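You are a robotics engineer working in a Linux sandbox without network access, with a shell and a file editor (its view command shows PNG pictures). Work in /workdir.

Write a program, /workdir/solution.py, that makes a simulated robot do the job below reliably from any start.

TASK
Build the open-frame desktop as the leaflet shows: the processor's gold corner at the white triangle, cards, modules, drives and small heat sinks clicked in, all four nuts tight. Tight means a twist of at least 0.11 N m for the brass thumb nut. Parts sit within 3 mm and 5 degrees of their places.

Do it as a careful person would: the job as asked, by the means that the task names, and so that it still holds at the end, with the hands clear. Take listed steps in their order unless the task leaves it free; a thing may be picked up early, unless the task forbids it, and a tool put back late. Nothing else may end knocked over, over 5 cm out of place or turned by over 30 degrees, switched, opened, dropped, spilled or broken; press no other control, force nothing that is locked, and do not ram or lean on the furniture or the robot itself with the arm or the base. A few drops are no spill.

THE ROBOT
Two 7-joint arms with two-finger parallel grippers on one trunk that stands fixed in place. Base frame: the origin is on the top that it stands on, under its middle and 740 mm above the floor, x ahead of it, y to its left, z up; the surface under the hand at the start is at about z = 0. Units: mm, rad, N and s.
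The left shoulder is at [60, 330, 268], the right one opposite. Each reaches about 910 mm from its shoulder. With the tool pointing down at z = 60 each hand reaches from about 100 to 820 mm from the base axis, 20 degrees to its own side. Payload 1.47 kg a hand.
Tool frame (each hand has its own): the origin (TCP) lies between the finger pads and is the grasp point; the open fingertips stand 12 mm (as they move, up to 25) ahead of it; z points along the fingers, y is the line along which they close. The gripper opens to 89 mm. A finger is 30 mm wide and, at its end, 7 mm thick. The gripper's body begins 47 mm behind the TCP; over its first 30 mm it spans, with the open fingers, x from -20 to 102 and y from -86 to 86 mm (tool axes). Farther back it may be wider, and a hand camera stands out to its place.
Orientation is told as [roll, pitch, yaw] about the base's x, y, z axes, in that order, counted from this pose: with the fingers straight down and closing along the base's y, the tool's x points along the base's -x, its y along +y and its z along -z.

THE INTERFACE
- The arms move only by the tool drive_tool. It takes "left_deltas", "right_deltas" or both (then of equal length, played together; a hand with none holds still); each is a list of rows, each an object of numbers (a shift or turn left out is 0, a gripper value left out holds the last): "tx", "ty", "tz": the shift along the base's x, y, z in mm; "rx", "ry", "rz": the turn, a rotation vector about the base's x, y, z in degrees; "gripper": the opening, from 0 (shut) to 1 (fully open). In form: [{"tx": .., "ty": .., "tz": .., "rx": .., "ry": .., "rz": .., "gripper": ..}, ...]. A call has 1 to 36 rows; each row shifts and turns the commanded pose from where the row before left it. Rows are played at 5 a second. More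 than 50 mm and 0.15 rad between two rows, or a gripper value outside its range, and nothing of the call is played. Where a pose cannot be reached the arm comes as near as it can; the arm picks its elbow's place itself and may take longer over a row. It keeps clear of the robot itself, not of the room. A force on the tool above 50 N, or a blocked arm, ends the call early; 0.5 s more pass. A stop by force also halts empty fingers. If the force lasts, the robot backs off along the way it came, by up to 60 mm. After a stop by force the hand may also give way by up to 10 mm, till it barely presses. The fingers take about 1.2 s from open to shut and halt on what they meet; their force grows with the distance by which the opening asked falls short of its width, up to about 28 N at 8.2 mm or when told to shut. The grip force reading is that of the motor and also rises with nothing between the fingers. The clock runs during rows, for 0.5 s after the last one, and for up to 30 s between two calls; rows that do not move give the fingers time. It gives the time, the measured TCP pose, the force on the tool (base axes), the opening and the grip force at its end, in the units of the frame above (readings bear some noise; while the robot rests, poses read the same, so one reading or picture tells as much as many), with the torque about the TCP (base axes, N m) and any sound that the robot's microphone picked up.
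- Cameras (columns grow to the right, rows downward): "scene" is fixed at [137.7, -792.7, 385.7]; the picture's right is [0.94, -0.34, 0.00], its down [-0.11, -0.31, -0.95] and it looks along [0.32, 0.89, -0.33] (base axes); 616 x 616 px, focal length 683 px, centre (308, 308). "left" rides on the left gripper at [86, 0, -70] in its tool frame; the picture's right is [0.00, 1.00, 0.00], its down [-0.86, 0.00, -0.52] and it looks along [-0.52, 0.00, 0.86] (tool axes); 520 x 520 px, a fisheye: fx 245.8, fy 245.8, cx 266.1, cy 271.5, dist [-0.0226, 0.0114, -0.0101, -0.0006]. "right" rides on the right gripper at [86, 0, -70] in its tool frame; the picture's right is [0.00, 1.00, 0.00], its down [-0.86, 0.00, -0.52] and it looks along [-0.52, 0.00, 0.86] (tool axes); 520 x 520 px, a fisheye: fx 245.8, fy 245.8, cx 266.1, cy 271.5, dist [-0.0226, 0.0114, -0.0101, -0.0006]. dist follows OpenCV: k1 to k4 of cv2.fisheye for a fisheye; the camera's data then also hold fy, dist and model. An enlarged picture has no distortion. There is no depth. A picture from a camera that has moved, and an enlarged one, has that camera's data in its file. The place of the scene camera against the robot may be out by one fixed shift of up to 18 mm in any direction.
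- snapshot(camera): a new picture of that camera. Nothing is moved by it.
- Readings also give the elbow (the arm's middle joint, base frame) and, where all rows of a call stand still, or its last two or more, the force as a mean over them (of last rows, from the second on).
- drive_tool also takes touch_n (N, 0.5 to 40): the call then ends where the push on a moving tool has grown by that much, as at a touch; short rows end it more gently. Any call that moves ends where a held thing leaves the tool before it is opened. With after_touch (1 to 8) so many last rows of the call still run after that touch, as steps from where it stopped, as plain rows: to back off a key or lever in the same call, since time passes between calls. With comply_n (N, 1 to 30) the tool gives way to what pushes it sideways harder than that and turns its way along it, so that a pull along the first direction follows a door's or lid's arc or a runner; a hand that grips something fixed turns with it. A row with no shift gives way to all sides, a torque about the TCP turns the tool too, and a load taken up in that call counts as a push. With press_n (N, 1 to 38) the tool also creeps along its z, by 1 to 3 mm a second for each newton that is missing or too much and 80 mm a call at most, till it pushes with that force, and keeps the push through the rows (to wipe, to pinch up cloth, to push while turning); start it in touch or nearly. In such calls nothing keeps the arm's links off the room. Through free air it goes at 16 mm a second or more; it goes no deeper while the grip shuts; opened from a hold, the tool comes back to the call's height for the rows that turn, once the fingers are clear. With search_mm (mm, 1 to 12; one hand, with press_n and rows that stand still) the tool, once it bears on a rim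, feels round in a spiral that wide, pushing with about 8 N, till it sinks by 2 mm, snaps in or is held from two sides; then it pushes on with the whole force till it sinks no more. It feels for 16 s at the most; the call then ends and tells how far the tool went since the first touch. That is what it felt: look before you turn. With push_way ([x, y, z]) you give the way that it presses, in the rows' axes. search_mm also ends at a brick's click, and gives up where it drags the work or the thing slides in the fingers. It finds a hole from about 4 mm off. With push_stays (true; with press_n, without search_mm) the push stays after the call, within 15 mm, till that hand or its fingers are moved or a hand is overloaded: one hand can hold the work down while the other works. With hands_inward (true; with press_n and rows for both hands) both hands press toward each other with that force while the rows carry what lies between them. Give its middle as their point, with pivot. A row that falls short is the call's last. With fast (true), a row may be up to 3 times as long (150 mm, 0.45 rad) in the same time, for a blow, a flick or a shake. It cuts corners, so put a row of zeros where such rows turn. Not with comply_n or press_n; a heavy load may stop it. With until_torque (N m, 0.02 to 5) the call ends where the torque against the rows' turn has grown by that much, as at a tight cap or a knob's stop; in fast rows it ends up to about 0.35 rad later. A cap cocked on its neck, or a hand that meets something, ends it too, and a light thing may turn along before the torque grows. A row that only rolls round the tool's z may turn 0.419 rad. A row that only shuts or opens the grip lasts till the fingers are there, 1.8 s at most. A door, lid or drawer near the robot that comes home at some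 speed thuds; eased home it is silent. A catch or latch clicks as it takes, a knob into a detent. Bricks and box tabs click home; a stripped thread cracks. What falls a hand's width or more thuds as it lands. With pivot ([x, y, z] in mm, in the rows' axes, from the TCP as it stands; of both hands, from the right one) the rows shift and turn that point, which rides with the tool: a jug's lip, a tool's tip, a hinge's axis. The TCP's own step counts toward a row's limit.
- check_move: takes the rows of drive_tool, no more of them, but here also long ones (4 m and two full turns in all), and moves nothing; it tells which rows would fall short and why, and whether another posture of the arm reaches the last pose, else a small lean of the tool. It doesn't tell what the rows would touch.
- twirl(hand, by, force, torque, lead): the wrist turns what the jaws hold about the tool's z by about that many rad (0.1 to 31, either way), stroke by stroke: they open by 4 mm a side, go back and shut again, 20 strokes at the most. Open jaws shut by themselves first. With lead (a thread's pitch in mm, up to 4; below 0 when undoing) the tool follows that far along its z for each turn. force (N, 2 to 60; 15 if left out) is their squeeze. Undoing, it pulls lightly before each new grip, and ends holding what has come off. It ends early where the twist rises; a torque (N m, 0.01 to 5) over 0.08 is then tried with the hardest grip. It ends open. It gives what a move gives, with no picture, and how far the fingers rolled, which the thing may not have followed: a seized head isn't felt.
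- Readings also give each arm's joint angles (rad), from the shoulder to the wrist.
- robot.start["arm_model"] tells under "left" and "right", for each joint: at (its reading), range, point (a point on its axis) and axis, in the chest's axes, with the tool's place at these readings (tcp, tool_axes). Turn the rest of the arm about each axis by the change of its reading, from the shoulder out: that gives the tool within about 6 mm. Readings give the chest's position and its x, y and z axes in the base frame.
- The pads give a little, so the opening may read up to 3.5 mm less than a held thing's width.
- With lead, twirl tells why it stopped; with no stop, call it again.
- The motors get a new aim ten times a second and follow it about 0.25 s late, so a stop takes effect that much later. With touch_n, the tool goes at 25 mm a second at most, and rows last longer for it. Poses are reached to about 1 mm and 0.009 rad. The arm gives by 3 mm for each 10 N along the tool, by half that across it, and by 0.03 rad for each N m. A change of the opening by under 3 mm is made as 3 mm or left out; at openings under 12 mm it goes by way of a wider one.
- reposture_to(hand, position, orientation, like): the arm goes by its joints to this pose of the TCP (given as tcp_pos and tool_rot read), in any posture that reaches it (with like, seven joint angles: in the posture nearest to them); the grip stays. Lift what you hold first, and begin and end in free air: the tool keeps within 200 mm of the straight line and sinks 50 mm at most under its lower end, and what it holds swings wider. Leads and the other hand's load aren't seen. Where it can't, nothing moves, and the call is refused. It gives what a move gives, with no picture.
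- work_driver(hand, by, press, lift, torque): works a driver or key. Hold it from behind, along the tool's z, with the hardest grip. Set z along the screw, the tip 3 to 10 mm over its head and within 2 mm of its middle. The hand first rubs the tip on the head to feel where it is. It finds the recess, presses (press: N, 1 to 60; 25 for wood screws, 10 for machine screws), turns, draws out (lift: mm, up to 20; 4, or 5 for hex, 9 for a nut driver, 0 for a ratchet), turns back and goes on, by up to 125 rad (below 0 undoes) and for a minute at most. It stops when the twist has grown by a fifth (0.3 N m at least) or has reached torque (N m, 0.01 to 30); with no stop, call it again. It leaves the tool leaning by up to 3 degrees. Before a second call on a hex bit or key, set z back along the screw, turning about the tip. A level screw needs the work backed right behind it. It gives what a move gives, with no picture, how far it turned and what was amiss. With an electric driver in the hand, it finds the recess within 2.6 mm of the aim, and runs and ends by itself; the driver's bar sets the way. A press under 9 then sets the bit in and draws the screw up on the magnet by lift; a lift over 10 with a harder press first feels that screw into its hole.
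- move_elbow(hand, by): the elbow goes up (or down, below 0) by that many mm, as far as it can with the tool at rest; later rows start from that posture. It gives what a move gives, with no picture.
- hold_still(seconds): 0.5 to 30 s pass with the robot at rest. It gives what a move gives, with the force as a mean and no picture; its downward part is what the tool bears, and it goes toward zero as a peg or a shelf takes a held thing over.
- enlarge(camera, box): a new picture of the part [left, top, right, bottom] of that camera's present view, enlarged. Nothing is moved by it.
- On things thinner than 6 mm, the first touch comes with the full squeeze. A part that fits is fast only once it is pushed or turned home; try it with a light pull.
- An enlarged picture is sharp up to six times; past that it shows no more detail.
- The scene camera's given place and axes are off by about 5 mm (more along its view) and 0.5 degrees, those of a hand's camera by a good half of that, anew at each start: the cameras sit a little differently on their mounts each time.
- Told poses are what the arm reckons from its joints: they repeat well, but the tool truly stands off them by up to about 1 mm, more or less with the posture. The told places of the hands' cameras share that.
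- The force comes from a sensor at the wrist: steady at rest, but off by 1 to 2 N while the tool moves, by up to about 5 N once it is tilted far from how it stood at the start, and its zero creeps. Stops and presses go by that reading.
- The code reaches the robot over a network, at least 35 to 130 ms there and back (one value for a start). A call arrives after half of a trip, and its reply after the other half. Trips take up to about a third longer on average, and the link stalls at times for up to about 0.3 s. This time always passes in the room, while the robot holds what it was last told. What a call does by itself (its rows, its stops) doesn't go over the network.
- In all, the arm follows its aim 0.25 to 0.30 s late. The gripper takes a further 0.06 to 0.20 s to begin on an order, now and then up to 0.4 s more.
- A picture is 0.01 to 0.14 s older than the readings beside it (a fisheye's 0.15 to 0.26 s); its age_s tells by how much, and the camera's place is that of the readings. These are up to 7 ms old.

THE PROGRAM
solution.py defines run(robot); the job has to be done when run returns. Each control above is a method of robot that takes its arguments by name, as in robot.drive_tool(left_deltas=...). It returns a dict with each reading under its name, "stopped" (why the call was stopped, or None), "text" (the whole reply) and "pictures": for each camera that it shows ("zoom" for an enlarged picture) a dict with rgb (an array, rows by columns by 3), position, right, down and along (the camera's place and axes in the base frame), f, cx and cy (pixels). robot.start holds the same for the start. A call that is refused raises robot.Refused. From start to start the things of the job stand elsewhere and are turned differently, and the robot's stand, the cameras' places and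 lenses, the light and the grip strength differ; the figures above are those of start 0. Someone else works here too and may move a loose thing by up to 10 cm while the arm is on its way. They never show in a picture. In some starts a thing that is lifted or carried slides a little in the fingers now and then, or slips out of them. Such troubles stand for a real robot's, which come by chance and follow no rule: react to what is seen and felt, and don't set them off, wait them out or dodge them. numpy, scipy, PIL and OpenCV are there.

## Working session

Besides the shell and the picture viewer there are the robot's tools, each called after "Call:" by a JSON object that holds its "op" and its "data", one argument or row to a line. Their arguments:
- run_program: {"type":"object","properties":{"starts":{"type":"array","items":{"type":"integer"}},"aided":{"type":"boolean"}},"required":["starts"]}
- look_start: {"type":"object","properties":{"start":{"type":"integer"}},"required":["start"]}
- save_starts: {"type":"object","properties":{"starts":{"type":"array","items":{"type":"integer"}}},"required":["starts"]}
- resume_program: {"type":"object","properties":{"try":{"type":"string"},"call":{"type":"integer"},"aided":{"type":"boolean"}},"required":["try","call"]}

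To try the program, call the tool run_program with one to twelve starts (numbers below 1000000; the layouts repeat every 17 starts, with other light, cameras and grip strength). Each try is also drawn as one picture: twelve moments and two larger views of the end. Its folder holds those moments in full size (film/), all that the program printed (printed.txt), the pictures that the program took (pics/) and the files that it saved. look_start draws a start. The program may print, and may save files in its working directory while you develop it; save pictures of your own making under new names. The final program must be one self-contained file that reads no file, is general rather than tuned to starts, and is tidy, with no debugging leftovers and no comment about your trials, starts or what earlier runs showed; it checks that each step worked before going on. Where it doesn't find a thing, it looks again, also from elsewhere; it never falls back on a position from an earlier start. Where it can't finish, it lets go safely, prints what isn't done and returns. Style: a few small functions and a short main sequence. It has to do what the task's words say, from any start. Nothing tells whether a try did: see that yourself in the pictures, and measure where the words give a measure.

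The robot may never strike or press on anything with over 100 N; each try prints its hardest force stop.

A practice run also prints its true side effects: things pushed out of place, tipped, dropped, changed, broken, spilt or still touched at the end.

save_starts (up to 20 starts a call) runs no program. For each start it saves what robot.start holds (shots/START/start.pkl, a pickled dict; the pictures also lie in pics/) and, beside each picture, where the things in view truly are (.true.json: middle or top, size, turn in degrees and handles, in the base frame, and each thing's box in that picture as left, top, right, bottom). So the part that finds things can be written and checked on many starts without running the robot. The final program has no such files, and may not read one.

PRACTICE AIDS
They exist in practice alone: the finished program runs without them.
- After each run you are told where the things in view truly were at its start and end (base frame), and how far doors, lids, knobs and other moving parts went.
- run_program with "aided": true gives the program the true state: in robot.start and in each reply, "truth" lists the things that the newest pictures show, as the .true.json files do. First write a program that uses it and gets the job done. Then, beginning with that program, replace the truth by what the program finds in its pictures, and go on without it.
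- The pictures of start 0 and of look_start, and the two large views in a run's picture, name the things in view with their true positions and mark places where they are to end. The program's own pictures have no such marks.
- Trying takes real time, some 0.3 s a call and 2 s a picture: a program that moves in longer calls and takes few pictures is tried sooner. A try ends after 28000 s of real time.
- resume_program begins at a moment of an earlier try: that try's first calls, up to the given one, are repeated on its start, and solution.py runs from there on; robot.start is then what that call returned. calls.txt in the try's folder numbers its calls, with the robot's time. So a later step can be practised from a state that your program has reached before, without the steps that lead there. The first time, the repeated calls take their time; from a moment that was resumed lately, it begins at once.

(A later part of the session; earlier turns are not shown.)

```bash
cd /workdir && cat src/i_find.py src/j_plan.py
```

```text
# ---------------------------------------------------------------- finding things

WHOLE_TABLE = np.array([330, 110]), 600
SURE = 0.24  # the quality of a fit from which on a thing counts as seen


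def sweep(bench):
    """Views of the whole table."""
    views = []
    for y, x in itertools.product(np.linspace(bench.left - 110, -330, 5), (130, 320, 510)):
        with contextlib.suppress(Trouble):
            views.append(bench.look(ring((x, y, 0), 175), 400))
    return views


def follow(bench, thing, views):
    """Takes note of where the frame or a rack now stands."""
    def fitted(guess, spread):
        return fit(thing.shape, guess, showing(views, thing.middle), np.array(spread), bench.sights(thing), finest=0.35)

    thing.put(refit(fitted, thing.place, [1.5, 1.5, 0.2, 0.002, 0.002, 0.008], [20, 20, 0.2, 0.002, 0.002, 0.12])[0])


def resweep(bench, part):
    """The first views of the whole table once more, marked with where the part may have come to."""
    views = []
    for old in bench.first_views:
        with contextlib.suppress(Trouble):
            view = bench.look_again(old)
            explained = view.covered([(other.shape, place) for other in bench.parts if other.done for place in (other.place, other.first_place)])
            view.novelty = np.maximum(view.changes_since(old) * (1 - 0.7 * explained), view.covered([(part.shape, part.first_place)]))
            views.append(view)
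    if not views:
        raise Trouble("the cameras cannot get over the table")
    for thing in (bench.frame, *bench.racks):
        follow(bench, thing, views)
    return views


def views_round(bench, thing, count):
    """Close views of a thing, each from another side."""
    views = []
    for _ in range(count):
        views.append(bench.look(thing.outline(14), max(260, 190 + thing.shape.radius), views))
    return views


def find_leaflet(bench, views):
    """Tries the leaflet all along the back of the table. Gives the share of its white rim that then shows against the blue."""
    def rim(outward):
        ends = [(0, side * (212 + outward), height) for side in (1, -1) for height in np.linspace(8, 120, 10)]
        return placed(LEAFLET_SLOPE, np.array(ends + [(0, y, -outward) for y in np.linspace(-200, 200, 16)]))

    def evidence(view, places):
        inner, outer = (view.colours(view.pixels(placed(places, rim(outward)))) for outward in (-3, 5))
        bluer = np.clip((tones(outer) - tones(inner)) @ [-5, 5, 0], 0, 1)
        return view.shows(placed(places, rim(5))) * bluer * (likeness(outer, 0) * likeness(inner, WHITE)) ** 0.1

    spots, finds = np.array(list(itertools.product(range(380, 700, 4), range(-200, 500, 5), [0]))), []
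    for yaw in np.arange(-6, 7, 2) * DEG:
        places = pose(spots, yaw * Z)
        shares = np.max([evidence(view, places) for view in views], 0).mean(1)
        finds.append((places[shares.argmax()], shares.max()))
    place, share = best_of(finds)
    bench.leaflet.put(fit(bench.leaflet.shape, place, views[:2], np.array([3, 3, 0.2, 0.002, 0.002, 0.02]), finest=0.35)[0])
    return share


def search_rack(bench, rack, views, around, radius):
    """Finds the parts that a rack is known by, and tries it both ways round under them."""
    known, middle = bench.sights(rack, *bench.parts) + [bench.walls], rack.stock.middle
    stocks = Hunt(rack.stock, views, around, radius + 60, known).finds([UPRIGHT], floors=(8, 8))[:3]
    guesses = [levelled(place @ pose(middle, turn * Z) @ pose(-middle), 0) for place, _ in stocks for turn in (0, np.pi)]
    spread = np.array([3, 3, 0.05, 3e-4, 3e-4, 0.04])
    return best_of(fit(rack.stocked, guess, showing(views, placed(guess, middle)), spread, known, finest=0.35) for guess in guesses)


def search(bench, thing, views, around, radius, marked=()):
    """The most likely place of a thing near around, and its quality."""
    if isinstance(thing, Rack):
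        return search_rack(bench, thing, views, around, radius)
    if not isinstance(thing, Part):
        return best_of(Hunt(thing.shape, views, around, radius).finds([UPRIGHT])[0] for _ in range(2))
    if thing.strayed:
        return search_strayed(bench, thing, views, around, radius, marked)
    return search_part(bench, thing, views, around, radius)


def search_part(bench, part, views, around, radius):
    """Tries the places where a part should be, and then the ways in which it may stand or lie near around."""
    solid, finds = bench.bodies(part, *bench.parts), []
    hunt = Hunt(part.shape, views, around, radius, bench.sights(part, *bench.racks) + [bench.walls], [rack.sight for rack in bench.racks],
                credit=lambda places: np.clip(1.8 + part.body.at(places).clearance(solid, 0) / 5, 0.2, 1))

    def tried(place, spread):
        return fit(part.shape, place, showing(views, placed(place, part.shape.middle)), np.array(spread), hunt.others)

    if part.local is not None and radius < 50:
        finds.append(tried(part.place, [2, 2, 1, 0.03, 0.03, 0.04]))
    if part.home and np.linalg.norm(part.holder[:2, 3] - around[:2]) < 1.5 * radius:
        finds.append(refit(tried, part.holder, [1.2, 1.2, 0.4, 0.005, 0.005, 0.01], [1.2, 1.2, 0.4, 0.08, 0.08, 0.02]))
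        if finds[-1][1] > SURE:
            return finds[-1]
    on_rack = part.home is not None
    finds.append(hunt.finds([UPRIGHT], [0.15 * on_rack], (0, 9 * on_rack), np.pi if on_rack else np.pi / len(part.seats))[0])
    finds += [hunt.finds([rest], [0.3 * on_rack], (0, 9 * on_rack))[0] for rest in part.lying]
    return best_of(finds)


def search_strayed(bench, part, views, around, radius, marked=()):
    """Looks for a part that has fallen, in any position and on top of anything, where the marked views allow it."""
    def credit(places):
        letdowns = sum(np.linalg.norm((placed(places, part.shape.middle) - tried)[..., :2], axis=-1) < 20 for tried in part.tried)
        fresh = np.clip(freshness(part.shape, places, marked) / 0.5, 0.15, 1) if marked else 1
        return fresh * 0.65 ** (letdowns * (radius > 50))

    def favoured(place, spread):
        place, quality = hunt.fitted(place, spread)
        return place, 1.15 * quality

    under = bench.sights(part)
    relief = relief_of(under, around, radius + 2 * part.shape.radius)
    hunt = Hunt(part.shape, views, around, radius, [bench.walls], under, relief, credit)
    finds = hunt.finds(part.rests, (0.3, 1.6), (-min(part.shape.radius / 3, 20), 6))
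    if part.local is not None:
        finds.append(hunt.fitted(part.place, [5, 5, 5, 0.1, 0.1, 0.1]))
    for place, height in [(raised(bench.frame.place @ part.seat, 2), 2)] + ([(part.holder, 0.4)] if part.home else []):
        if np.linalg.norm(placed(place, part.shape.middle)[:2] - around[:2]) < 1.5 * radius:
            finds.append(favoured(place, [1, 1, height, 0.02, 0.02, 0.01]))
    best = best_of(finds)[0]
    finds += [hunt.fitted(best @ turn, [2, 2, 2, 0.04, 0.04, 0.04]) for turn in part.lookalikes]
    return best_of(finds + [favoured(settled(part.shape, best_of(finds)[0], relief), [1.5, 1.5, 0.4, 0.015, 0.015, 0.04])])


def locate(bench, thing):
    """Finds a thing from close by: where it was last seen, else anywhere on the table, or where that has changed."""
    best = (thing.place, 0.0), []
    for attempt, where in enumerate(("changed", "changed", "anywhere") if thing.strayed else ("there", "there", "anywhere", "changed")):
        with contextlib.suppress(Trouble):
            marked = resweep(bench, thing) if where == "changed" and isinstance(thing, Part) else []
            thing.strayed |= bool(marked)
            if where != "there":
                thing.put(search(bench, thing, marked or sweep(bench), *WHOLE_TABLE, marked)[0])
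            views = views_round(bench, thing, 2 + thing.strayed)
            best = max(best, (search(bench, thing, views, thing.middle, 22, marked), views), key=lambda found: found[0][1])
        (place, quality), views = best
        if quality > SURE - 0.025 * attempt:
            thing.put(place)
            thing.first_place = thing.first_place if thing.strayed else place
            return views
    thing.put(place)
    raise Trouble(f"the {thing.name} was not found")


def calibrate(bench, arm):
    """Finds how the arm's camera sits on its mount, from views of the frame with the hand turned four ways."""
    frame = bench.frame
    middle = placed(frame.place, np.array([-45.0, 0, BOARD]))
    bearing = np.arctan2(*(middle - arm.foot)[1::-1])
    views = []
    for heading in (50, 135, 225, 310):
        with contextlib.suppress(Trouble):
            views.append(bench.look(ring(middle, 135), 280, heading=bearing + heading * DEG, arms=[arm]))
    if len(views) < 2:
        return 0.0
    place, quality = fit(frame.shape, frame.place, views, np.array([5, 5, 0.5, 0.002, 0.002, 0.02]),
                         mount_spread=np.array([3, 3, 3, 0.005, 0.005, 0.005]))
    if quality > 0.2:
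        frame.put(place)
    else:
        arm.mount[:] = np.eye(4)
    return quality


def find_parts(bench, views):
    """Finds the parts, big ones first. Doubtful ones are looked for again among the rest."""
    doubtful = {part: (None, -1) for part in sorted(bench.parts, key=lambda part: -part.shape.radius)}
    for needed in (0.32, 0.3, 0.25, -1):
        for part in list(doubtful):
            found = (search_strayed if needed < 0 else search_part)(bench, part, views, *WHOLE_TABLE)
            doubtful[part] = best_of([doubtful[part], found])
            if doubtful[part][1] > needed:
                part.first_place = doubtful.pop(part)[0]
                part.put(part.first_place)


def survey(bench):
    """Calibrates the cameras, and finds the walls and every thing."""
    views = [arm.first_view for arm in bench.arms]
    bench.frame.put(search(bench, bench.frame, views, np.array([330, 130]), 200)[0])
    for arm in bench.arms:
        if calibrate(bench, arm) < 0.2:
            locate(bench, bench.frame)
            calibrate(bench, arm)
    share = find_leaflet(bench, views)
    bench.unknown = bench.unknown[[0, 2]]
    bench.first_views = sweep(bench)
    if share < 0.55:
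        find_leaflet(bench, views + bench.first_views)
    views = list(bench.first_views)
    bench.set_walls(table_edge(views, 0, bench.leaflet.place[0, 3] + 120), table_edge(views, 1, bench.left - 40) + 6)
    for rack in bench.racks:
        rack.put(search(bench, rack, views, *WHOLE_TABLE)[0])
        views += locate(bench, rack)
    find_parts(bench, views)
    back, right = bench.back, bench.racks[0].outline()[:, 1].min()  # beyond the racks stand things that are no part of the job
    bench.unknown = Boxes.of([(back - 260, back, -900, right - 8, 0, 60), (back - 145, back, -900, right - 130, 0, 260)])
# ---------------------------------------------------------------- choosing grips

APPROACH = 65.0  # how far short of a grip the hand stops to look
LIFT = 60.0
HOVER = 40.0  # how far above its seat's mouth a part stops
HANDOVER = 3.0  # the cost of passing a part to the other hand


def kinds_of(tools, costs):
    """The usable grips from the cheapest on, the cheapest one of each way of turning the hand, and each grip's way."""
    order = np.argsort(costs)[:np.isfinite(costs).sum()]
    _, firsts, kinds = np.unique(tools[order, :3, :3].round(2) + 0, axis=0, return_index=True, return_inverse=True)
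    return order, order[firsts], kinds.ravel()


def usable(bench, arm, part, grips, place, stops_of, most_lean):
    """The cost of each grip with the part at a place, infinite where the arm cannot use it, and the postures to arrive in."""
    scene, tools = bench.scene(arm, part, parked=True), place @ grips.tools
    lean = np.arccos(np.clip(-tools[:, 2, 2], -1, 1))
    upright, gaps, joints = (lean < most_lean) & np.isfinite(grips.costs), np.zeros(len(tools)), np.zeros((len(tools), 7))
    made = grips.costs == 0  # a grip that the hand already has is kept if it nearly fits
    gaps[upright] = grips[upright].clearance(place, scene + arm.links[:2]) + 1.5 * made[upright]
    costs = np.where(gaps > 0.8, grips.costs + 1.5 / np.maximum(gaps, 0.8) + 3 * (lean / most_lean) ** 1.5, np.inf)
    order, firsts, kinds = kinds_of(tools, costs)
    if len(order):
        postures, found = arm.postures(stops_of(tools[firsts]), hand_boxes(30), scene, 5)
        costs[order] += np.where(found, strain(postures) + part.mishaps[arm] / 2, np.inf)[kinds]
        joints[order] = postures[kinds]
    return Grips(grips.tools, grips.widths, costs), joints


def at_pick(bench, arm, part, grips):
    return usable(bench, arm, part, grips, part.place, lambda tools: [backed(tools, APPROACH), tools, raised(tools, LIFT)], 80 * DEG)


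def at_seat(bench, arm, part, grips):
    """The cost of setting the part in with each grip, the best of its seats for that, and the postures to arrive in."""
    def stops(tools):
        return [raised(tools, part.depth + HOVER), tools, backed(tools, APPROACH)]

    options = [usable(bench, arm, part, grips, bench.frame.place @ seat, stops, 50 * DEG) for seat in part.seats]
    costs, joints = np.array([option.costs for option, _ in options]), np.array([joints for _, joints in options])
    costs += np.linalg.norm(placed(inv(part.seat) @ part.seats[:, None] @ grips.tools, 15 * Z)[..., :2], axis=-1) / 30
    best = costs.argmin(0)
    return costs.min(0), part.seats[best], joints[best, np.arange(len(best))]


def handed_on(part, grips):
    """The part's grips with the cost of taking it over from one of the given grips, and from which."""
    firsts = kinds_of(grips.tools, grips.costs)[1]
    givers = firsts[np.argsort(grips.costs[firsts] + RNG.random(len(firsts)))[:30]]
    costs = np.full((len(givers), len(part.grips.costs)), np.inf)
    for row, giver in zip(costs, givers):
        apart = part.grips.tools[:, :3, 2] @ grips.tools[giver, :3, 2] < 0.3
        gaps = part.grips[apart].clearance(np.eye(4), hand_boxes(grips.widths[giver], SLACK).at(grips.tools[giver]))
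        row[apart] = np.where(gaps > 2, grips.costs[giver] + HANDOVER + 4 / np.maximum(gaps, 2), np.inf)
    return Grips(part.grips.tools, part.grips.widths, part.grips.costs + costs.min(0)), givers[costs.argmin(0)]


def choose(bench, part, options):
    """From pairs of an arm and its possible grips: the best arm, and the grips by which the part goes from hand to hand."""
    best, least = None, np.inf
    stages = [(arm, [grips], []) for arm, grips in options]
    for first, layers, links in stages:
        if np.isfinite(layers[-1].costs).any():
            costs = at_seat(bench, first.other if len(links) % 2 else first, part, layers[-1])[0]
            if costs.min() < least:
                chain = [np.argmin(costs + 0.1 * RNG.random(len(costs)))]
                for link in links[::-1]:
                    chain.insert(0, link[chain[0]])
                best, least = (first, [layer[[k]] for layer, k in zip(layers, chain)]), costs.min()
            if len(links) < 2 and layers[-1].costs.min() + HANDOVER + 2 < least:
                takers, link = handed_on(part, layers[-1])
                stages.append((first, layers + [takers], links + [link]))
    if best is None:
        raise Trouble(f"no grip gets the {part.name} into its place")
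    return best


def hemmed_in(arm, joints, other_joints):
    """For pairs of postures, whether the other arm stands in this one's straight way to where it parks."""
    steps = joints + np.linspace(0.2, 1, 10)[:, None, None] ** 2 * (PARKED - joints)
    return arm.boxes(steps).clearance(arm.other.boxes(other_joints)).min(0) < 15


def meeting(bench, giver, part, grip):
    """Postures of both arms in which the giver shows the part, and the other hand stands ready for the grip."""
    taker, count = giver.other, 3000
    places = pose(RNG.uniform((220, -150, 130), (450, 200, 320), (count, 3)), Rotation.random(count, RNG).as_rotvec())
    gives, takes = places @ inv(part.local), places @ grip.tools[0]
    natural = sum(tools[:, :3, 2] @ unit(np.array([100, -arm.foot[1], -400])) for arm, tools in ((giver, gives), (taker, takes)))
    chosen = np.argsort(-natural)[:120]
    gives, takes, scene = gives[chosen], takes[chosen], bench.scene(giver, parked=True)
    give_joints, given = giver.postures([gives, backed(gives, APPROACH)], giver.hand(), scene, 20)
    take_joints, taken = taker.postures([backed(takes, APPROACH), takes], hand_boxes(grip.widths[0], SLACK),
                                        bench.scene(taker, part, parked=True), 20)
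    closed = taker.solve(takes, take_joints, rounds=8)[0]
    room = np.minimum(giver.boxes(give_joints).clearance(taker.link_boxes(closed)),
                      giver.link_boxes(give_joints).clearance(taker.boxes(closed)))
    fitting = np.flatnonzero(given & taken & (room > 15))
    if not len(fitting):
        raise Trouble(f"the hands cannot meet at the {part.name}")
    give_joints, take_joints, closed = give_joints[fitting], take_joints[fitting], closed[fitting]
    opened = giver.solve(backed(gives[fitting], APPROACH), give_joints, rounds=8)[0]
    costs = strain(give_joints) + strain(take_joints) + places[chosen[fitting], 2, 3] / 200
    costs += 2 * hemmed_in(giver, opened, closed) + hemmed_in(taker, take_joints, give_joints)
    return give_joints[costs.argmin()], take_joints[costs.argmin()]
```

```bash
cd /workdir && cat src/c_vision.py; cat ed.py; cat build.py
```

```text
# ---------------------------------------------------------------- pictures

CAMERA_IN_TOOL = pose((86, 0, -70), -31.1 * DEG * Y) @ pose(turn=np.pi / 2 * Z)
STEPS = np.arange(-14, 15)  # where a picture is read across an expected edge


def pixels_of(lens, points):
    """Where points, given in a camera's axes, show in its picture."""
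    if "dist" in lens:
        off_axis = np.linalg.norm(points[..., :2], axis=-1, keepdims=True)
        angle = np.arctan2(off_axis, points[..., 2:])
        flat = unit(points[..., :2]) * angle * np.polyval(np.r_[lens["dist"][::-1], 1], angle ** 2)
    else:
        flat = points[..., :2] / np.maximum(points[..., 2:], 1e-3)
    return flat * lens["f"] + [lens["cx"] - 0.5, lens["cy"] - 0.5]


def tones(rgb):
    """Two measures of hue and one of brightness."""
    red, green, blue = np.moveaxis(np.log(np.maximum(rgb, 0) + 18), -1, 0)
    return np.stack([red - green, blue - green, (red + green + blue) / 3], -1)


def likeness(rgb, colours):
    """How like the palette's colours the given ones are, from 0 to 1."""
    seen, palette = tones(rgb), PALETTE[colours]
    offset = seen - tones(palette[..., :3] * (rgb.sum(-1) / palette[..., :3].sum(-1))[..., None])
    offset[..., 2] = seen[..., 2] - tones(palette[..., :3])[..., 2]
    return np.exp(-((offset / palette[..., [3, 3, 4]]) ** 2).sum(-1) / 2)


def table_gains(rgb, slack):
    """The gains of red, green and blue that bring the table, where it shows, to its colour."""
    small = cv2.resize(rgb.astype(np.float32), (52, 52), interpolation=cv2.INTER_AREA).reshape(-1, 3)
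    off_hue = np.linalg.norm((tones(small) - tones(PALETTE[0, :3]))[:, :2], axis=1)
    table = small[(off_hue < slack) & (small.min(1) > 35) & (small.max(1) < 250)]
    return 1.1 * PALETTE[0, :3] / np.median(table[table[:, 1] >= np.median(table[:, 1])], 0) if len(table) > 200 else np.ones(3)


def tint_of(rgb):
    """The gains that take a camera's colour cast out, from a picture that shows much of the table."""
    tint = np.ones(3)
    for slack in (0.14, 0.1, 0.07):
        tint = tint * table_gains(rgb * tint, slack)
    return tint / tint[1]


class View:
    """A picture with the pose of its camera and the things that ride with it."""
    novelty = 1.0  # a half-size map of where a thing that is looked for may have come to

    def __init__(self, picture, mount, tint, riders, station):
        self.rgb, self.mount, self.riders = picture["rgb"], mount, riders
        self.station = station  # how to take it again
        self.lens = {key: picture[key] for key in ("f", "cx", "cy", "dist") if key in picture}
        told = pose_of_axes(*(picture[key] for key in ("position", "right", "down", "along")))
        self.told = pose(told[:3, 3], turn_of(told))
        self.gains = tint * table_gains(self.rgb * tint, 0.08)[1]

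    @property
    def camera(self):
        return self.told @ self.mount

    def pixels(self, points):
        return pixels_of(self.lens, placed(inv(self.camera), points))

    def shows(self, points, border=3):
        pixels = self.pixels(points)
        return ((pixels > border) & (pixels < len(self.rgb) - 1 - border)).all(-1)

    def rays(self, pixels):
        flat = (pixels - [self.lens["cx"] - 0.5, self.lens["cy"] - 0.5]) / self.lens["f"]
        if "dist" in self.lens:
            angles = np.linspace(0, 1.5, 100)
            bent = angles * np.polyval(np.r_[self.lens["dist"][::-1], 1], angles ** 2)
            flat = unit(flat) * np.tan(np.interp(np.linalg.norm(flat, axis=1, keepdims=True), bent, angles))
        return turned(self.camera, unit(np.c_[flat, np.ones(len(flat))]))

    def colours(self, pixels, blur=0.7):
        """The balanced colours at a table of pixels."""
        image = cv2.GaussianBlur(self.rgb.astype(np.float32), (0, 0), blur)
        pixels = pixels.astype(np.float32)
        return cv2.remap(image, pixels[..., 0], pixels[..., 1], cv2.INTER_LINEAR, borderMode=cv2.BORDER_REPLICATE) * self.gains

    def hits(self, rays, things):
        """The depth, colour and normal of what the rays meet first among (shape, pose) pairs."""
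        depths, colours, normals = np.full(len(rays), 1e4), np.full(len(rays), -1), np.zeros((len(rays), 3))
        for shape, place in list(things) + self.riders:
            depth, faces = shape.cast(placed(inv(place), self.camera[:3, 3]), rays @ place[:3, :3])
            nearer = depth < depths
            depths[nearer], colours[nearer] = depth[nearer], shape.colours[faces[nearer]]
            normals[nearer] = turned(place, shape.normals[faces[nearer]])
        return depths, colours, normals

    def grid(self, step):
        return np.stack(np.meshgrid(*[np.arange((step - 1) / 2, len(self.rgb), step)] * 2), -1)

    def layers(self, things):
        """Coarse half-size maps of the depth and the colour of the things."""
        grid, size = self.grid(6), (len(self.rgb) // 2,) * 2
        return [cv2.resize(layer.reshape(grid.shape[:2]), size, interpolation=cv2.INTER_NEAREST)
                for layer in self.hits(self.rays(grid.reshape(-1, 2)), things)[:2]]

    def covered(self, things):
        """A half-size map of where the things show."""
        return cv2.dilate(np.float32(self.layers(things)[1] >= 0), np.ones((5, 5)))

    def changes_since(self, old):
        """A half-size map of how surely each pixel differs from an older view that was taken from the same place."""
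        grid, eye = self.grid(2), self.camera[:3, 3]
        rays = self.rays(grid.reshape(-1, 2))
        before = old.pixels(eye - rays * eye[2] / rays[:, 2:]).reshape(grid.shape)
        now, was = (np.log(view.colours(pixels, 1) + 30).astype(np.float32) for view, pixels in ((self, grid), (old, before)))
        flow = cv2.calcOpticalFlowFarneback(*(100 * image.mean(2) for image in (now, was)), None, 0.5, 3, 41, 3, 5, 1.2, 0)
        shifted = cv2.remap(was, np.float32(grid / 2 - 0.25 + flow), None, cv2.INTER_LINEAR, borderMode=cv2.BORDER_REPLICATE)
        excess = np.min([np.linalg.norm(now - np.clip(now, cv2.erode(image, None), cv2.dilate(image, None)), axis=2)
                         for image in (was, shifted)], 0)
        return cv2.dilate(excess ** 4 / (excess ** 4 + 0.1 ** 4), None)

    def sees(self, points, things):
        seen = self.shows(points)
        sight = points[seen] - self.camera[:3, 3]
        seen[seen] = self.hits(unit(sight), things)[0] > np.linalg.norm(sight, axis=1) - 0.3
        return seen


@dataclass
class Trace:
    """Points on the edges that a view should show, and the edges that its picture has across each of them."""
    points: np.ndarray
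    across: np.ndarray  # in pixels per step
    weights: np.ndarray
    places: np.ndarray  # in steps
    strengths: np.ndarray


def trace(view, shape, place, others, grain, limit):
    """Reads the picture across the shape's edges, in steps of about grain mm."""
    things = [(shape, place)] + others
    points, along = placed(place, shape.edges[0]), turned(place, shape.edges[1])
    chosen = RNG.permutation(np.flatnonzero(view.shows(points)))[:3 * limit]
    chosen = chosen[view.sees(points[chosen], things)]
    points, along = points[chosen], along[chosen]
    pixels = view.pixels(points)
    tangents = view.pixels(points + 0.01 * along) - pixels
    scale = view.lens["f"] / np.linalg.norm(placed(place, shape.middle) - view.camera[:3, 3])
    weights = np.minimum(1, np.linalg.norm(tangents, axis=1) * 100 / scale)
    tangents = unit(tangents)
    across = tangents[:, ::-1] * [1, -1]
    (depth_a, colour_a, normal_a), (depth_b, colour_b, normal_b) = (
        view.hits(view.rays(pixels + side * across), things) for side in (-0.8, 0.8))
    crease, jump = (normal_a * normal_b).sum(1) < 0.8, np.abs(depth_a - depth_b) > 4
    weights *= np.where(colour_a != colour_b, 1, 0.4 * (crease | jump))
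    kept = np.flatnonzero(weights > 0.1)[:limit]
    if len(kept) == 0:
        return None
    step = max(0.6, grain * scale)
    line = pixels[kept, None] + step * STEPS[:, None] * across[kept, None]
    rgb = view.colours(np.vstack([line + 1.5 * step * k * tangents[kept, None] for k in (-1, 0, 1)]), 0.8 * step)
    rgb = rgb.reshape(3, len(kept), -1, 3).mean(0)
    slope = np.linalg.norm(np.gradient(rgb, axis=1), axis=2)
    before, here, after = slope[:, 1:-3], slope[:, 2:-2], slope[:, 3:-1]
    places = STEPS[2:-2] + np.clip((after - before) / (2 * np.maximum(2 * here - before - after, 1e-6)), -0.5, 0.5)
    contrast = np.linalg.norm(rgb[:, 4:] - rgb[:, :-4], axis=2) / (25 + (rgb[:, 4:] + rgb[:, :-4]).mean(2) / 2)
    strengths = (here >= before) * (here > after) * contrast ** 2 / (contrast ** 2 + 0.2 ** 2)
    for colour, side in ((colour_a[kept, None], rgb[:, :-4]), (colour_b[kept, None], rgb[:, 4:])):
        strengths *= np.where(colour < 0, 1, 0.45 + 0.55 * likeness(side, colour) ** 0.25)
    lighter = tones(PALETTE[colour_b, :3])[:, 2] - tones(PALETTE[colour_a, :3])[:, 2]
    marking = (~crease & ~jump & (np.abs(lighter) > 0.45))[kept, None]
    strengths[marking & (lighter[kept, None] * (rgb[:, 4:] - rgb[:, :-4]).sum(2) < 0)] *= 0.2
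    return Trace(points[kept], across[kept] / step, weights[kept], places, strengths)


def align(rates, traces, offset, tries):
    """The change, in standard deviations, that lays the traces' points on edges; and the share that then lies on one."""
    weights, places, strengths = (np.concatenate([getattr(t, key) for t in traces]) for key in ("weights", "places", "strengths"))
    change = np.zeros(rates.shape[1])
    nearness = strengths @ np.exp(-np.subtract.outer(STEPS[2:-2], STEPS) ** 2 / 3) / (1 + strengths.sum(1, keepdims=True) / 8)
    reach = np.minimum(1, 5 / np.sqrt((rates ** 2).mean(0) + 1e-9))
    for width in (1, 0.5, 0.3, 0.15) if tries else ():
        changes = change + width * reach * RNG.normal(size=(tries, len(change))) * (np.arange(tries) > 0)[:, None]
        steps = np.clip(np.rint(changes @ rates.T), STEPS[0], STEPS[-1]).astype(int) - STEPS[0]
        scores = nearness[np.arange(len(weights)), steps] @ weights / weights.sum()
        change = changes[np.argmax(scores - 0.002 * ((changes + offset) ** 2).sum(1))]
    for width in (2, 1.6, 1.3, 1.1, 1, 1, 1, 1):
        pull = strengths * np.exp(-((places - (rates @ change)[:, None]) / width) ** 2 / 2)
        trust = weights * pull.sum(1) / (pull.sum(1) + 0.25) * min(1, 100 / weights.sum())
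        aims = (pull * places).sum(1) / (pull.sum(1) + 1e-9)
        change = np.linalg.solve(rates.T * trust @ rates + np.eye(len(change)), rates.T @ (trust * aims) - offset)
    return change, weights @ np.minimum(1, 1.6 * pull.sum(1)) / weights.sum()


def colour_match(shape, place, views, others):
    """The share of the shape's visible surface that has its colour in the views."""
    points, faces = (values[:500] for values in shape.skin)
    points, match, total = placed(place, points), 0, 1e-9
    for view in views:
        seen = view.sees(points, [(shape, place)] + others)
        if seen.any():
            facing = np.abs((turned(place, shape.normals[faces[seen]]) * unit(points[seen] - view.camera[:3, 3])).sum(1))
            match += facing @ likeness(view.colours(view.pixels(points[seen])[None])[0], shape.colours[faces[seen]]) ** 0.25
            total += facing.sum()
    return match / total


def fit(shape, guess, views, spread, others=(), axes=np.eye(4), mount_spread=np.zeros(6), finest=0.0, stretch=0.0):
    """Lays the shape's edges on those in the views. Gives its pose and how well it fits, from 0 to 1.

    spread tells how far the guess may be out, along and about the given axes, and stretch how far its size may be, as a share.
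    Each view may be a little out too; with a mount_spread the mount that the views share is corrected in place.
    """
    others, basis = list(others), np.kron(np.eye(2), axes[:3, :3]) * spread
    centred, mount = guess @ pose(shape.middle), views[0].mount.copy()
    slack = 0.0015 if len(views) > 1 else 0
    views = [copy.copy(view) for view in views]
    told = [view.told for view in views]
    zooms = [stretch * placed(inv(view.camera), centred[:3, 3]) for view in views]

    def arranged(state):
        if np.any(mount_spread):
            views[0].mount[:] = mount @ nudged(np.eye(4), state[6:12] * mount_spread)
        for view, was, zoom, slip in zip(views, told, zooms, state[12:].reshape(-1, 3)):
            view.told = was @ pose(slip[2] * zoom, np.r_[slip[:2] * slack, 0])
        return nudged(centred, basis @ state[:6]) @ pose(-shape.middle)

    state, support = np.zeros(12 + 3 * len(views)), 0
    grain = (np.max(spread[:3]) + np.max(spread[3:]) * shape.radius / 2 + np.max(mount_spread)) / 6
    pixel = min(np.linalg.norm(centred[:3, 3] - view.camera[:3, 3]) / view.lens["f"] for view in views)
    finest = max(finest, 0.6 * pixel, 0.12)
    grains = np.geomspace(max(grain, finest), finest, 2 + int(np.log2(max(grain / finest, 1))))
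    for grain in grains:
        place, traces, rates = arranged(state), [], []
        for k, view in enumerate(views):
            found = trace(view, shape, place, others, grain, 250 if grain > finest else 700)
            if found is not None:
                local = placed(inv(view.camera), found.points)
                slopes = np.stack([pixels_of(view.lens, local + 0.01 * axis) - pixels_of(view.lens, local) for axis in np.eye(3)], 1)
                slopes = 100 * (slopes * found.across[:, None]).sum(2)
                outer, of_camera = turned(view.camera, slopes), -np.c_[slopes, np.cross(local, slopes)]
                rate = np.zeros((len(local), len(state)))
                rate[:, :6] = np.c_[outer, np.cross(found.points - placed(place, shape.middle), outer)] @ basis
                rate[:, 6:12] = of_camera * mount_spread
                rate[:, 12 + 3 * k:15 + 3 * k] = np.c_[of_camera[:, 3:5] * slack, of_camera[:, :3] @ zooms[k]]
                traces.append(found)
                rates.append(rate)
        if sum(found.weights.sum() for found in traces) < 8:
            return guess, 0.0
        change, support = align(np.vstack(rates), traces, state, 300 if grain > finest else 0)
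        state += change
    place = arranged(state)
    return place, support * colour_match(shape, place, views, others)


def refit(fitted, guess, spread, wide, rivals=()):
    """A fit within spread of the guess, unless one within wide of it, or of a rival guess, is far better."""
    near = best = fitted(guess, spread)
    for starts, gain in (([guess], 1.3), (rivals, 1.7)):
        if len(starts):
            far = fitted(best_of(fitted(start, wide) for start in starts)[0], spread)
            best = best_of([best, far]) if far[1] > gain * max(near[1], 0.12) + 0.03 else best
    return best


def clue_maps(view, shape, known, under):
    """Half-size maps of how much each pixel speaks for the ground, for each of the shape's colours and, last, for an edge."""
    rgb = cv2.pyrDown(view.rgb).astype(np.float32) * view.gains
    (depth, taken), (ground_depth, ground) = view.layers(known), view.layers(under)
    taken, ground = (taken >= 0) & (depth <= ground_depth), ground.clip(0)
    slope = np.linalg.norm(np.concatenate(np.gradient(np.log(rgb + 40), axis=(0, 1)), 2), axis=2)
    bare = np.maximum(likeness(rgb, 0), likeness(rgb, ground)) ** 0.4 / (1 + (cv2.blur(slope, (3, 3)) / 0.12) ** 4)
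    maps = np.zeros((len(PALETTE) + 1,) + rgb.shape[:2], np.float32)
    for colour in set(shape.colours):
        like = likeness(rgb, colour) ** 0.5
        maps[colour] = np.clip(np.log((like + 0.02) / (like.mean() + 0.05)), -1.5, 1.5) + 0.5 - bare
        maps[colour][cv2.dilate(np.uint8(ground == colour), np.ones((3, 3))) > 0] *= 0.3
    edges = slope ** 2 / (slope ** 2 + 0.15 ** 2)
    maps[-1] = cv2.GaussianBlur(edges, (0, 0), 1) - 0.5 * cv2.GaussianBlur(edges, (0, 0), 6)
    maps = np.minimum(maps, maps * view.novelty)
    maps[0] = np.maximum(bare, 1 - view.novelty) - 0.8
    taken[[0, -1]] = taken[:, [0, -1]] = True
    maps[:, taken] = 0
    return maps


def clue_points(shape, rest):
    """Points on the faces that show in a rest, on the ground round it and on the edges; their normals, and their maps."""
    def open_above(points):
        above = placed(inv(rest), 1e4 * Z)
        return shape.cast(above, unit(points - above))[0] > np.linalg.norm(points - above, axis=1) - 1

    (points, faces), edges = shape.skin, RNG.permutation(shape.edges[0])[:400]
    odds = open_above(points + 2 * shape.normals[faces]) * (0.25 + turned(rest, shape.normals[faces])[:, 2].clip(0))
    odds /= np.sqrt(np.bincount(shape.colours[faces], odds) + 1)[shape.colours[faces]]
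    shown, edges = RNG.choice(len(faces), 110, p=odds / odds.sum()), edges[open_above(edges)][:60]
    corners, outward = placed(rest, shape.corners), ring(0, 1, 32)
    sides = ConvexHull(corners[:, :2] - corners[:, :2].mean(0)).equations
    rates = outward[:, :2] @ sides[:, :2].T / (6 - sides[:, 2])
    halo = np.r_[corners[:, :2].mean(0), corners[:, 2].min()] + outward / rates.max(1)[:, None]
    facing = unit(np.c_[sides[rates.argmax(1), :2], np.full(32, 0.2)])
    return (np.vstack([points[shown], placed(inv(rest), halo), edges]).astype(np.float32),
            np.vstack([shape.normals[faces[shown]], turned(inv(rest), facing)]),
            np.r_[shape.colours[faces[shown]], np.zeros(32, int), np.full(len(edges), -1)])


def clue_scores(shape, points, normals, layers, places, views, maps):
    """A quick, rough measure of how well the shape fits the views at each of many places."""
    scores, counts = np.zeros(len(places)), np.zeros(len(places))
    for view, layer_maps in zip(views, maps):
        shown = view.shows(placed(places, shape.middle), 20)
        in_camera = (inv(view.camera) @ places[shown]).astype(np.float32)
        pixels = np.clip(pixels_of(view.lens, placed(in_camera, points)) / 2 + 0.5, 0, layer_maps.shape[1] - 1).astype(int)
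        clues = layer_maps[layers, pixels[..., 1], pixels[..., 0]]
        sight = np.einsum("nji,nj->ni", in_camera[:, :3, :3], unit(in_camera[:, :3, 3]))
        facing = np.maximum(0, -sight @ normals.T)
        for group, weight in ((np.flatnonzero(layers > 0), 1), (np.flatnonzero(layers == 0), 2)):
            scores[shown] += weight * (clues[:, group] * facing[:, group]).sum(1) / (facing[:, group].sum(1) + len(group) / 40)
        scores[shown] += 3 * clues[:, layers < 0].mean(1)
        counts += shown
    return scores / (counts + 0.1)


def freshness(shape, places, views):
    """For each place, how much of the shape's edges would lie where the views that show it best have changed."""
    shares = np.full((len(views) + 1,) + places.shape[:-2], 0.15)
    points = placed(places, shape.edges[0][::1 + len(shape.edges[0]) // 80])
    for k, view in enumerate(views):
        columns, rows = np.moveaxis(np.clip(view.pixels(points) / 2, 0, len(view.novelty) - 1).astype(int), -1, 0)
        shares[k] = (view.novelty[rows, columns] * view.shows(points)).mean(-1)
    return np.sort(shares, 0)[-2:].mean(0)


def likely_spots(shape, layers, views, maps, height, around, radius, count):
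    """Many spots near around, most of them where the views show the shape's colours and edges at the height for that spot."""
    shares = np.r_[np.bincount(layers[layers > 0], minlength=len(PALETTE)) / (layers > 0).sum(), 2]
    spots = RNG.uniform(-radius, radius, (5 * count, 2)) + around[:2]
    spots, odds = np.c_[spots, height(spots)], np.full(len(spots), 1e-6)
    for view, layer_maps in zip(views, maps):
        size = 1 + shape.radius * view.lens["f"] / view.camera[2, 3] / 6
        likely = cv2.GaussianBlur(np.maximum(np.tensordot(shares, np.maximum(layer_maps, -0.3), 1), 0), (0, 0), size)
        shown = view.shows(spots)
        columns, rows = (view.pixels(spots[shown]) / 2).astype(int).T
        odds[shown] = np.maximum(odds[shown], likely[rows, columns] ** 2)
    return spots[RNG.choice(len(spots), count, p=odds / odds.sum()), :2]


def relief_of(things, around, radius):
    """A function that gives the height of the things over points near around."""
    steps, eye = np.arange(-radius, radius, 3.0), np.r_[around[:2], 1e5]
    sight = np.stack(np.meshgrid(steps, steps, -eye[2], indexing="ij"), -1).reshape(-1, 3)
    depths = np.min([shape.cast(placed(inv(place), eye), unit(sight) @ place[:3, :3])[0] for shape, place in things], 0)
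    heights = np.maximum(0, np.linalg.norm(sight, axis=1) - depths).reshape(len(steps), -1)

    def relief(points):
        cells = np.clip((points[..., :2] - around[:2] + radius) / 3 + 0.5, 0, len(steps) - 1).astype(int)
        return heights[cells[..., 0], cells[..., 1]]
    return relief


def settled(shape, place, relief):
    """The nearest pose in which the shape lies level on one of its sides, on what is under it."""
    corners = np.vstack([rings.reshape(-1, 3) for rings in massive(shape.solids)])
    sides = ConvexHull(corners).equations
    normals, heights = turned(place, sides[:, :3]), -sides @ np.r_[shape.skin[0].mean(0), 1]
    down = normals[np.argmin(heights + 1e3 * np.maximum(0, 0.95 + normals[:, 2]))]
    place = nudged(place @ pose(shape.middle), np.r_[0, 0, 0, np.cross(Z, down)]) @ pose(-shape.middle)
    feet = placed(place, corners)
    return raised(place, np.median(relief(feet)) - feet[:, 2].min())


def flat(points):
    return np.zeros(points.shape[:-1])


class Hunt:
    """The search for a shape near around. The known things hide what lies behind them; it may lie on those under it."""

    def __init__(self, shape, views, around, radius, known=(), under=(), relief=flat, credit=lambda places: 1):
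        self.shape, self.views, self.around, self.radius, self.others = shape, views, around, radius, [*known, *under]
        self.relief, self.credit = relief, credit
        self.maps = [clue_maps(view, shape, known, under) for view in views]
        hull = shape.corners[ConvexHull(shape.corners).vertices]
        self.feet = hull if relief is flat else np.vstack([hull, shape.skin[0][:50]])

    def hopes(self, rest, lean, floors, spin):
        """Rough (place, score) pairs for the shape lying about in a rest, between floors above the relief."""
        shape, count = self.shape, int(np.clip(100 * self.radius, 9000, 24000))
        points, normals, layers = clue_points(shape, rest)
        middle = points[layers != 0].mean(0)

        def places_of(states):
            places = pose(states[:, :3] * [1, 1, 0], states[:, 3:] * [1, 1, 0]) @ pose(turn=states[:, 3:] * Z) @ rest @ pose(-middle)
            feet = placed(places, self.feet)
            places[:, 2, 3] += np.maximum((self.relief(feet) - feet[..., 2]).max(1) + np.clip(states[:, 2], *floors), -feet[..., 2].min(1))
            return places

        height = np.mean(floors) - turned(rest, self.feet - middle)[:, 2].min()
        states = np.c_[likely_spots(shape, layers, self.views, self.maps, lambda spots: self.relief(spots) + height, self.around, self.radius, count),
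                       RNG.uniform((floors[0], -lean / 2, -lean / 2, -spin), (floors[1], lean / 2, lean / 2, spin), (count, 4))]
        jitter = np.array([shape.radius / 8, shape.radius / 8, np.ptp(floors) / 2, *[min(lean / 2, 0.3)] * 2, spin / 16])
        for keep in (80, 50, 30, 20, 14, 10, 7):
            scores = clue_scores(shape, points, normals, layers, places_of(states), self.views, self.maps)
            best = peaks(states, scores, max(shape.radius / 3, self.radius / 40), 2 * keep)
            scores = scores[best] + self.credit(places_of(states[best])) - 1
            order = np.argsort(-scores)[:keep]
            scores, best = scores[order], states[best[order]]
            states = np.repeat(best, 50, 0)
            states += jitter * RNG.normal(size=states.shape) * RNG.random((len(states), 1)) * (np.arange(len(states)) % 50 > 0)[:, None]
            jitter *= 0.75
        return list(zip(places_of(best), scores))

    def fitted(self, place, spread):
        """The fit from a place. Its quality counts less where little of the shape would show."""
        views = showing(self.views, placed(place, self.shape.middle))
        place, quality = fit(self.shape, place, views, np.array(spread), self.others, finest=0.35)
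        shown = np.mean([view.sees(placed(place, self.shape.skin[0][:100]), self.others).mean() for view in views])
        return place, quality * self.credit(place) * min(1, shown / 0.6)

    def finds(self, rests, leans=(0,), floors=(0, 0), spin=np.pi):
        """(Pose, quality) pairs for the shape lying about in the rests, the best first."""
        spread = np.array([2.5, 2.5, 0.3 + np.ptp(floors) / 4, *[0.003 + min(max(leans) / 3, 0.12)] * 2, 0.06])
        hopes = [self.hopes(rest, lean, floors, spin) for rest in rests for lean in leans]
        further = sorted((hope for kind in hopes for hope in kind[1:]), key=lambda hope: -hope[1])
        finds = [self.fitted(place, spread) for place, _ in [kind[0] for kind in hopes] + further[:8]]
        for wider in (5, 3, 4, 2):
            finds.append(self.fitted(best_of(finds)[0], spread * [wider, wider, 1, 1, 1, wider ** 0.5]))
        return sorted(finds, key=lambda found: -found[1])


def peaks(states, scores, apart, count):
    """The best states that differ in place or turn."""
    best, scores = [], scores.copy()
    while len(best) < count and scores.max() > -99:
        best.append(scores.argmax())
        offsets = states - states[best[-1]]
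        scores[(np.hypot(*offsets.T[:2]) < apart) & (np.cos(offsets[:, 5]) > 0.85)] = -99
    return np.array(best)


def best_of(finds):
    return max(finds, key=lambda found: found[1])


def showing(views, point):
    """The few views that show a point best."""
    ranked = sorted(views, key=lambda view: np.abs(view.pixels(point) - len(view.rgb) / 2).max())
    return ranked[:1] + [view for view in ranked[1:3] if view.shows(point, 20)]


def table_edge(views, axis, start):
    """How far beyond start the table's blue reaches along the base's x or y."""
    along, across = np.meshgrid(np.arange(start, max(860.0, start + 60)), np.arange(250, 680, 5) if axis else np.arange(-350, 650, 8))
    points = np.stack([across, along, 0 * along] if axis else [along, across, 0 * along], -1)
    blue = np.zeros(along.shape, bool)
    for view in views:
        rgb = view.colours(view.pixels(points))
        blue |= view.shows(points) & (likeness(rgb * 122 / (rgb[..., 1:2] + 1), 0) > 0.05) & (rgb[..., 2] > 50)
    share = np.convolve(blue.mean(0), np.ones(5) / 5, "same")
    drop = share[:-45] - np.lib.stride_tricks.sliding_window_view(share[6:], 40).max(1)
    return along[0, np.argmax(drop) + 3]
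def sub(f,a,b,n=1):
    f='/workdir/src/'+f if not f.endswith('.py') or f[1]=='_' else f
    s=open(f).read(); assert s.count(a)>=1,(f,a); open(f,'w').write(s.replace(a,b) if n==0 else s.replace(a,b,n))
def between(f,a,b,new):
    f='/workdir/src/'+f
    s=open(f).read(); i=s.index(a); j=len(s) if b is None else s.index(b,i+1); open(f,'w').write(s[:i]+new+s[j:])
import glob,sys,re
def text(f):
    s=open(f).read()
    s=re.sub(r'^#[<>].*\n','',s,flags=re.M)
    return re.sub(r'\bP\((-?[\d.]+)\)',lambda m:'%g'%(round(float(m.group(1)),1)+0),s).strip('\n')
core='\n\n\n'.join(text(f) for f in sorted(glob.glob('/workdir/src/[a-z]_*.py')))+'\n'
open('/workdir/core.py','w').write(core)
if len(sys.argv)>1:
    open('/workdir/solution.py','w').write(core+''.join('\n\n'+open(f).read() for f in sys.argv[1:] if f!='final'))
```

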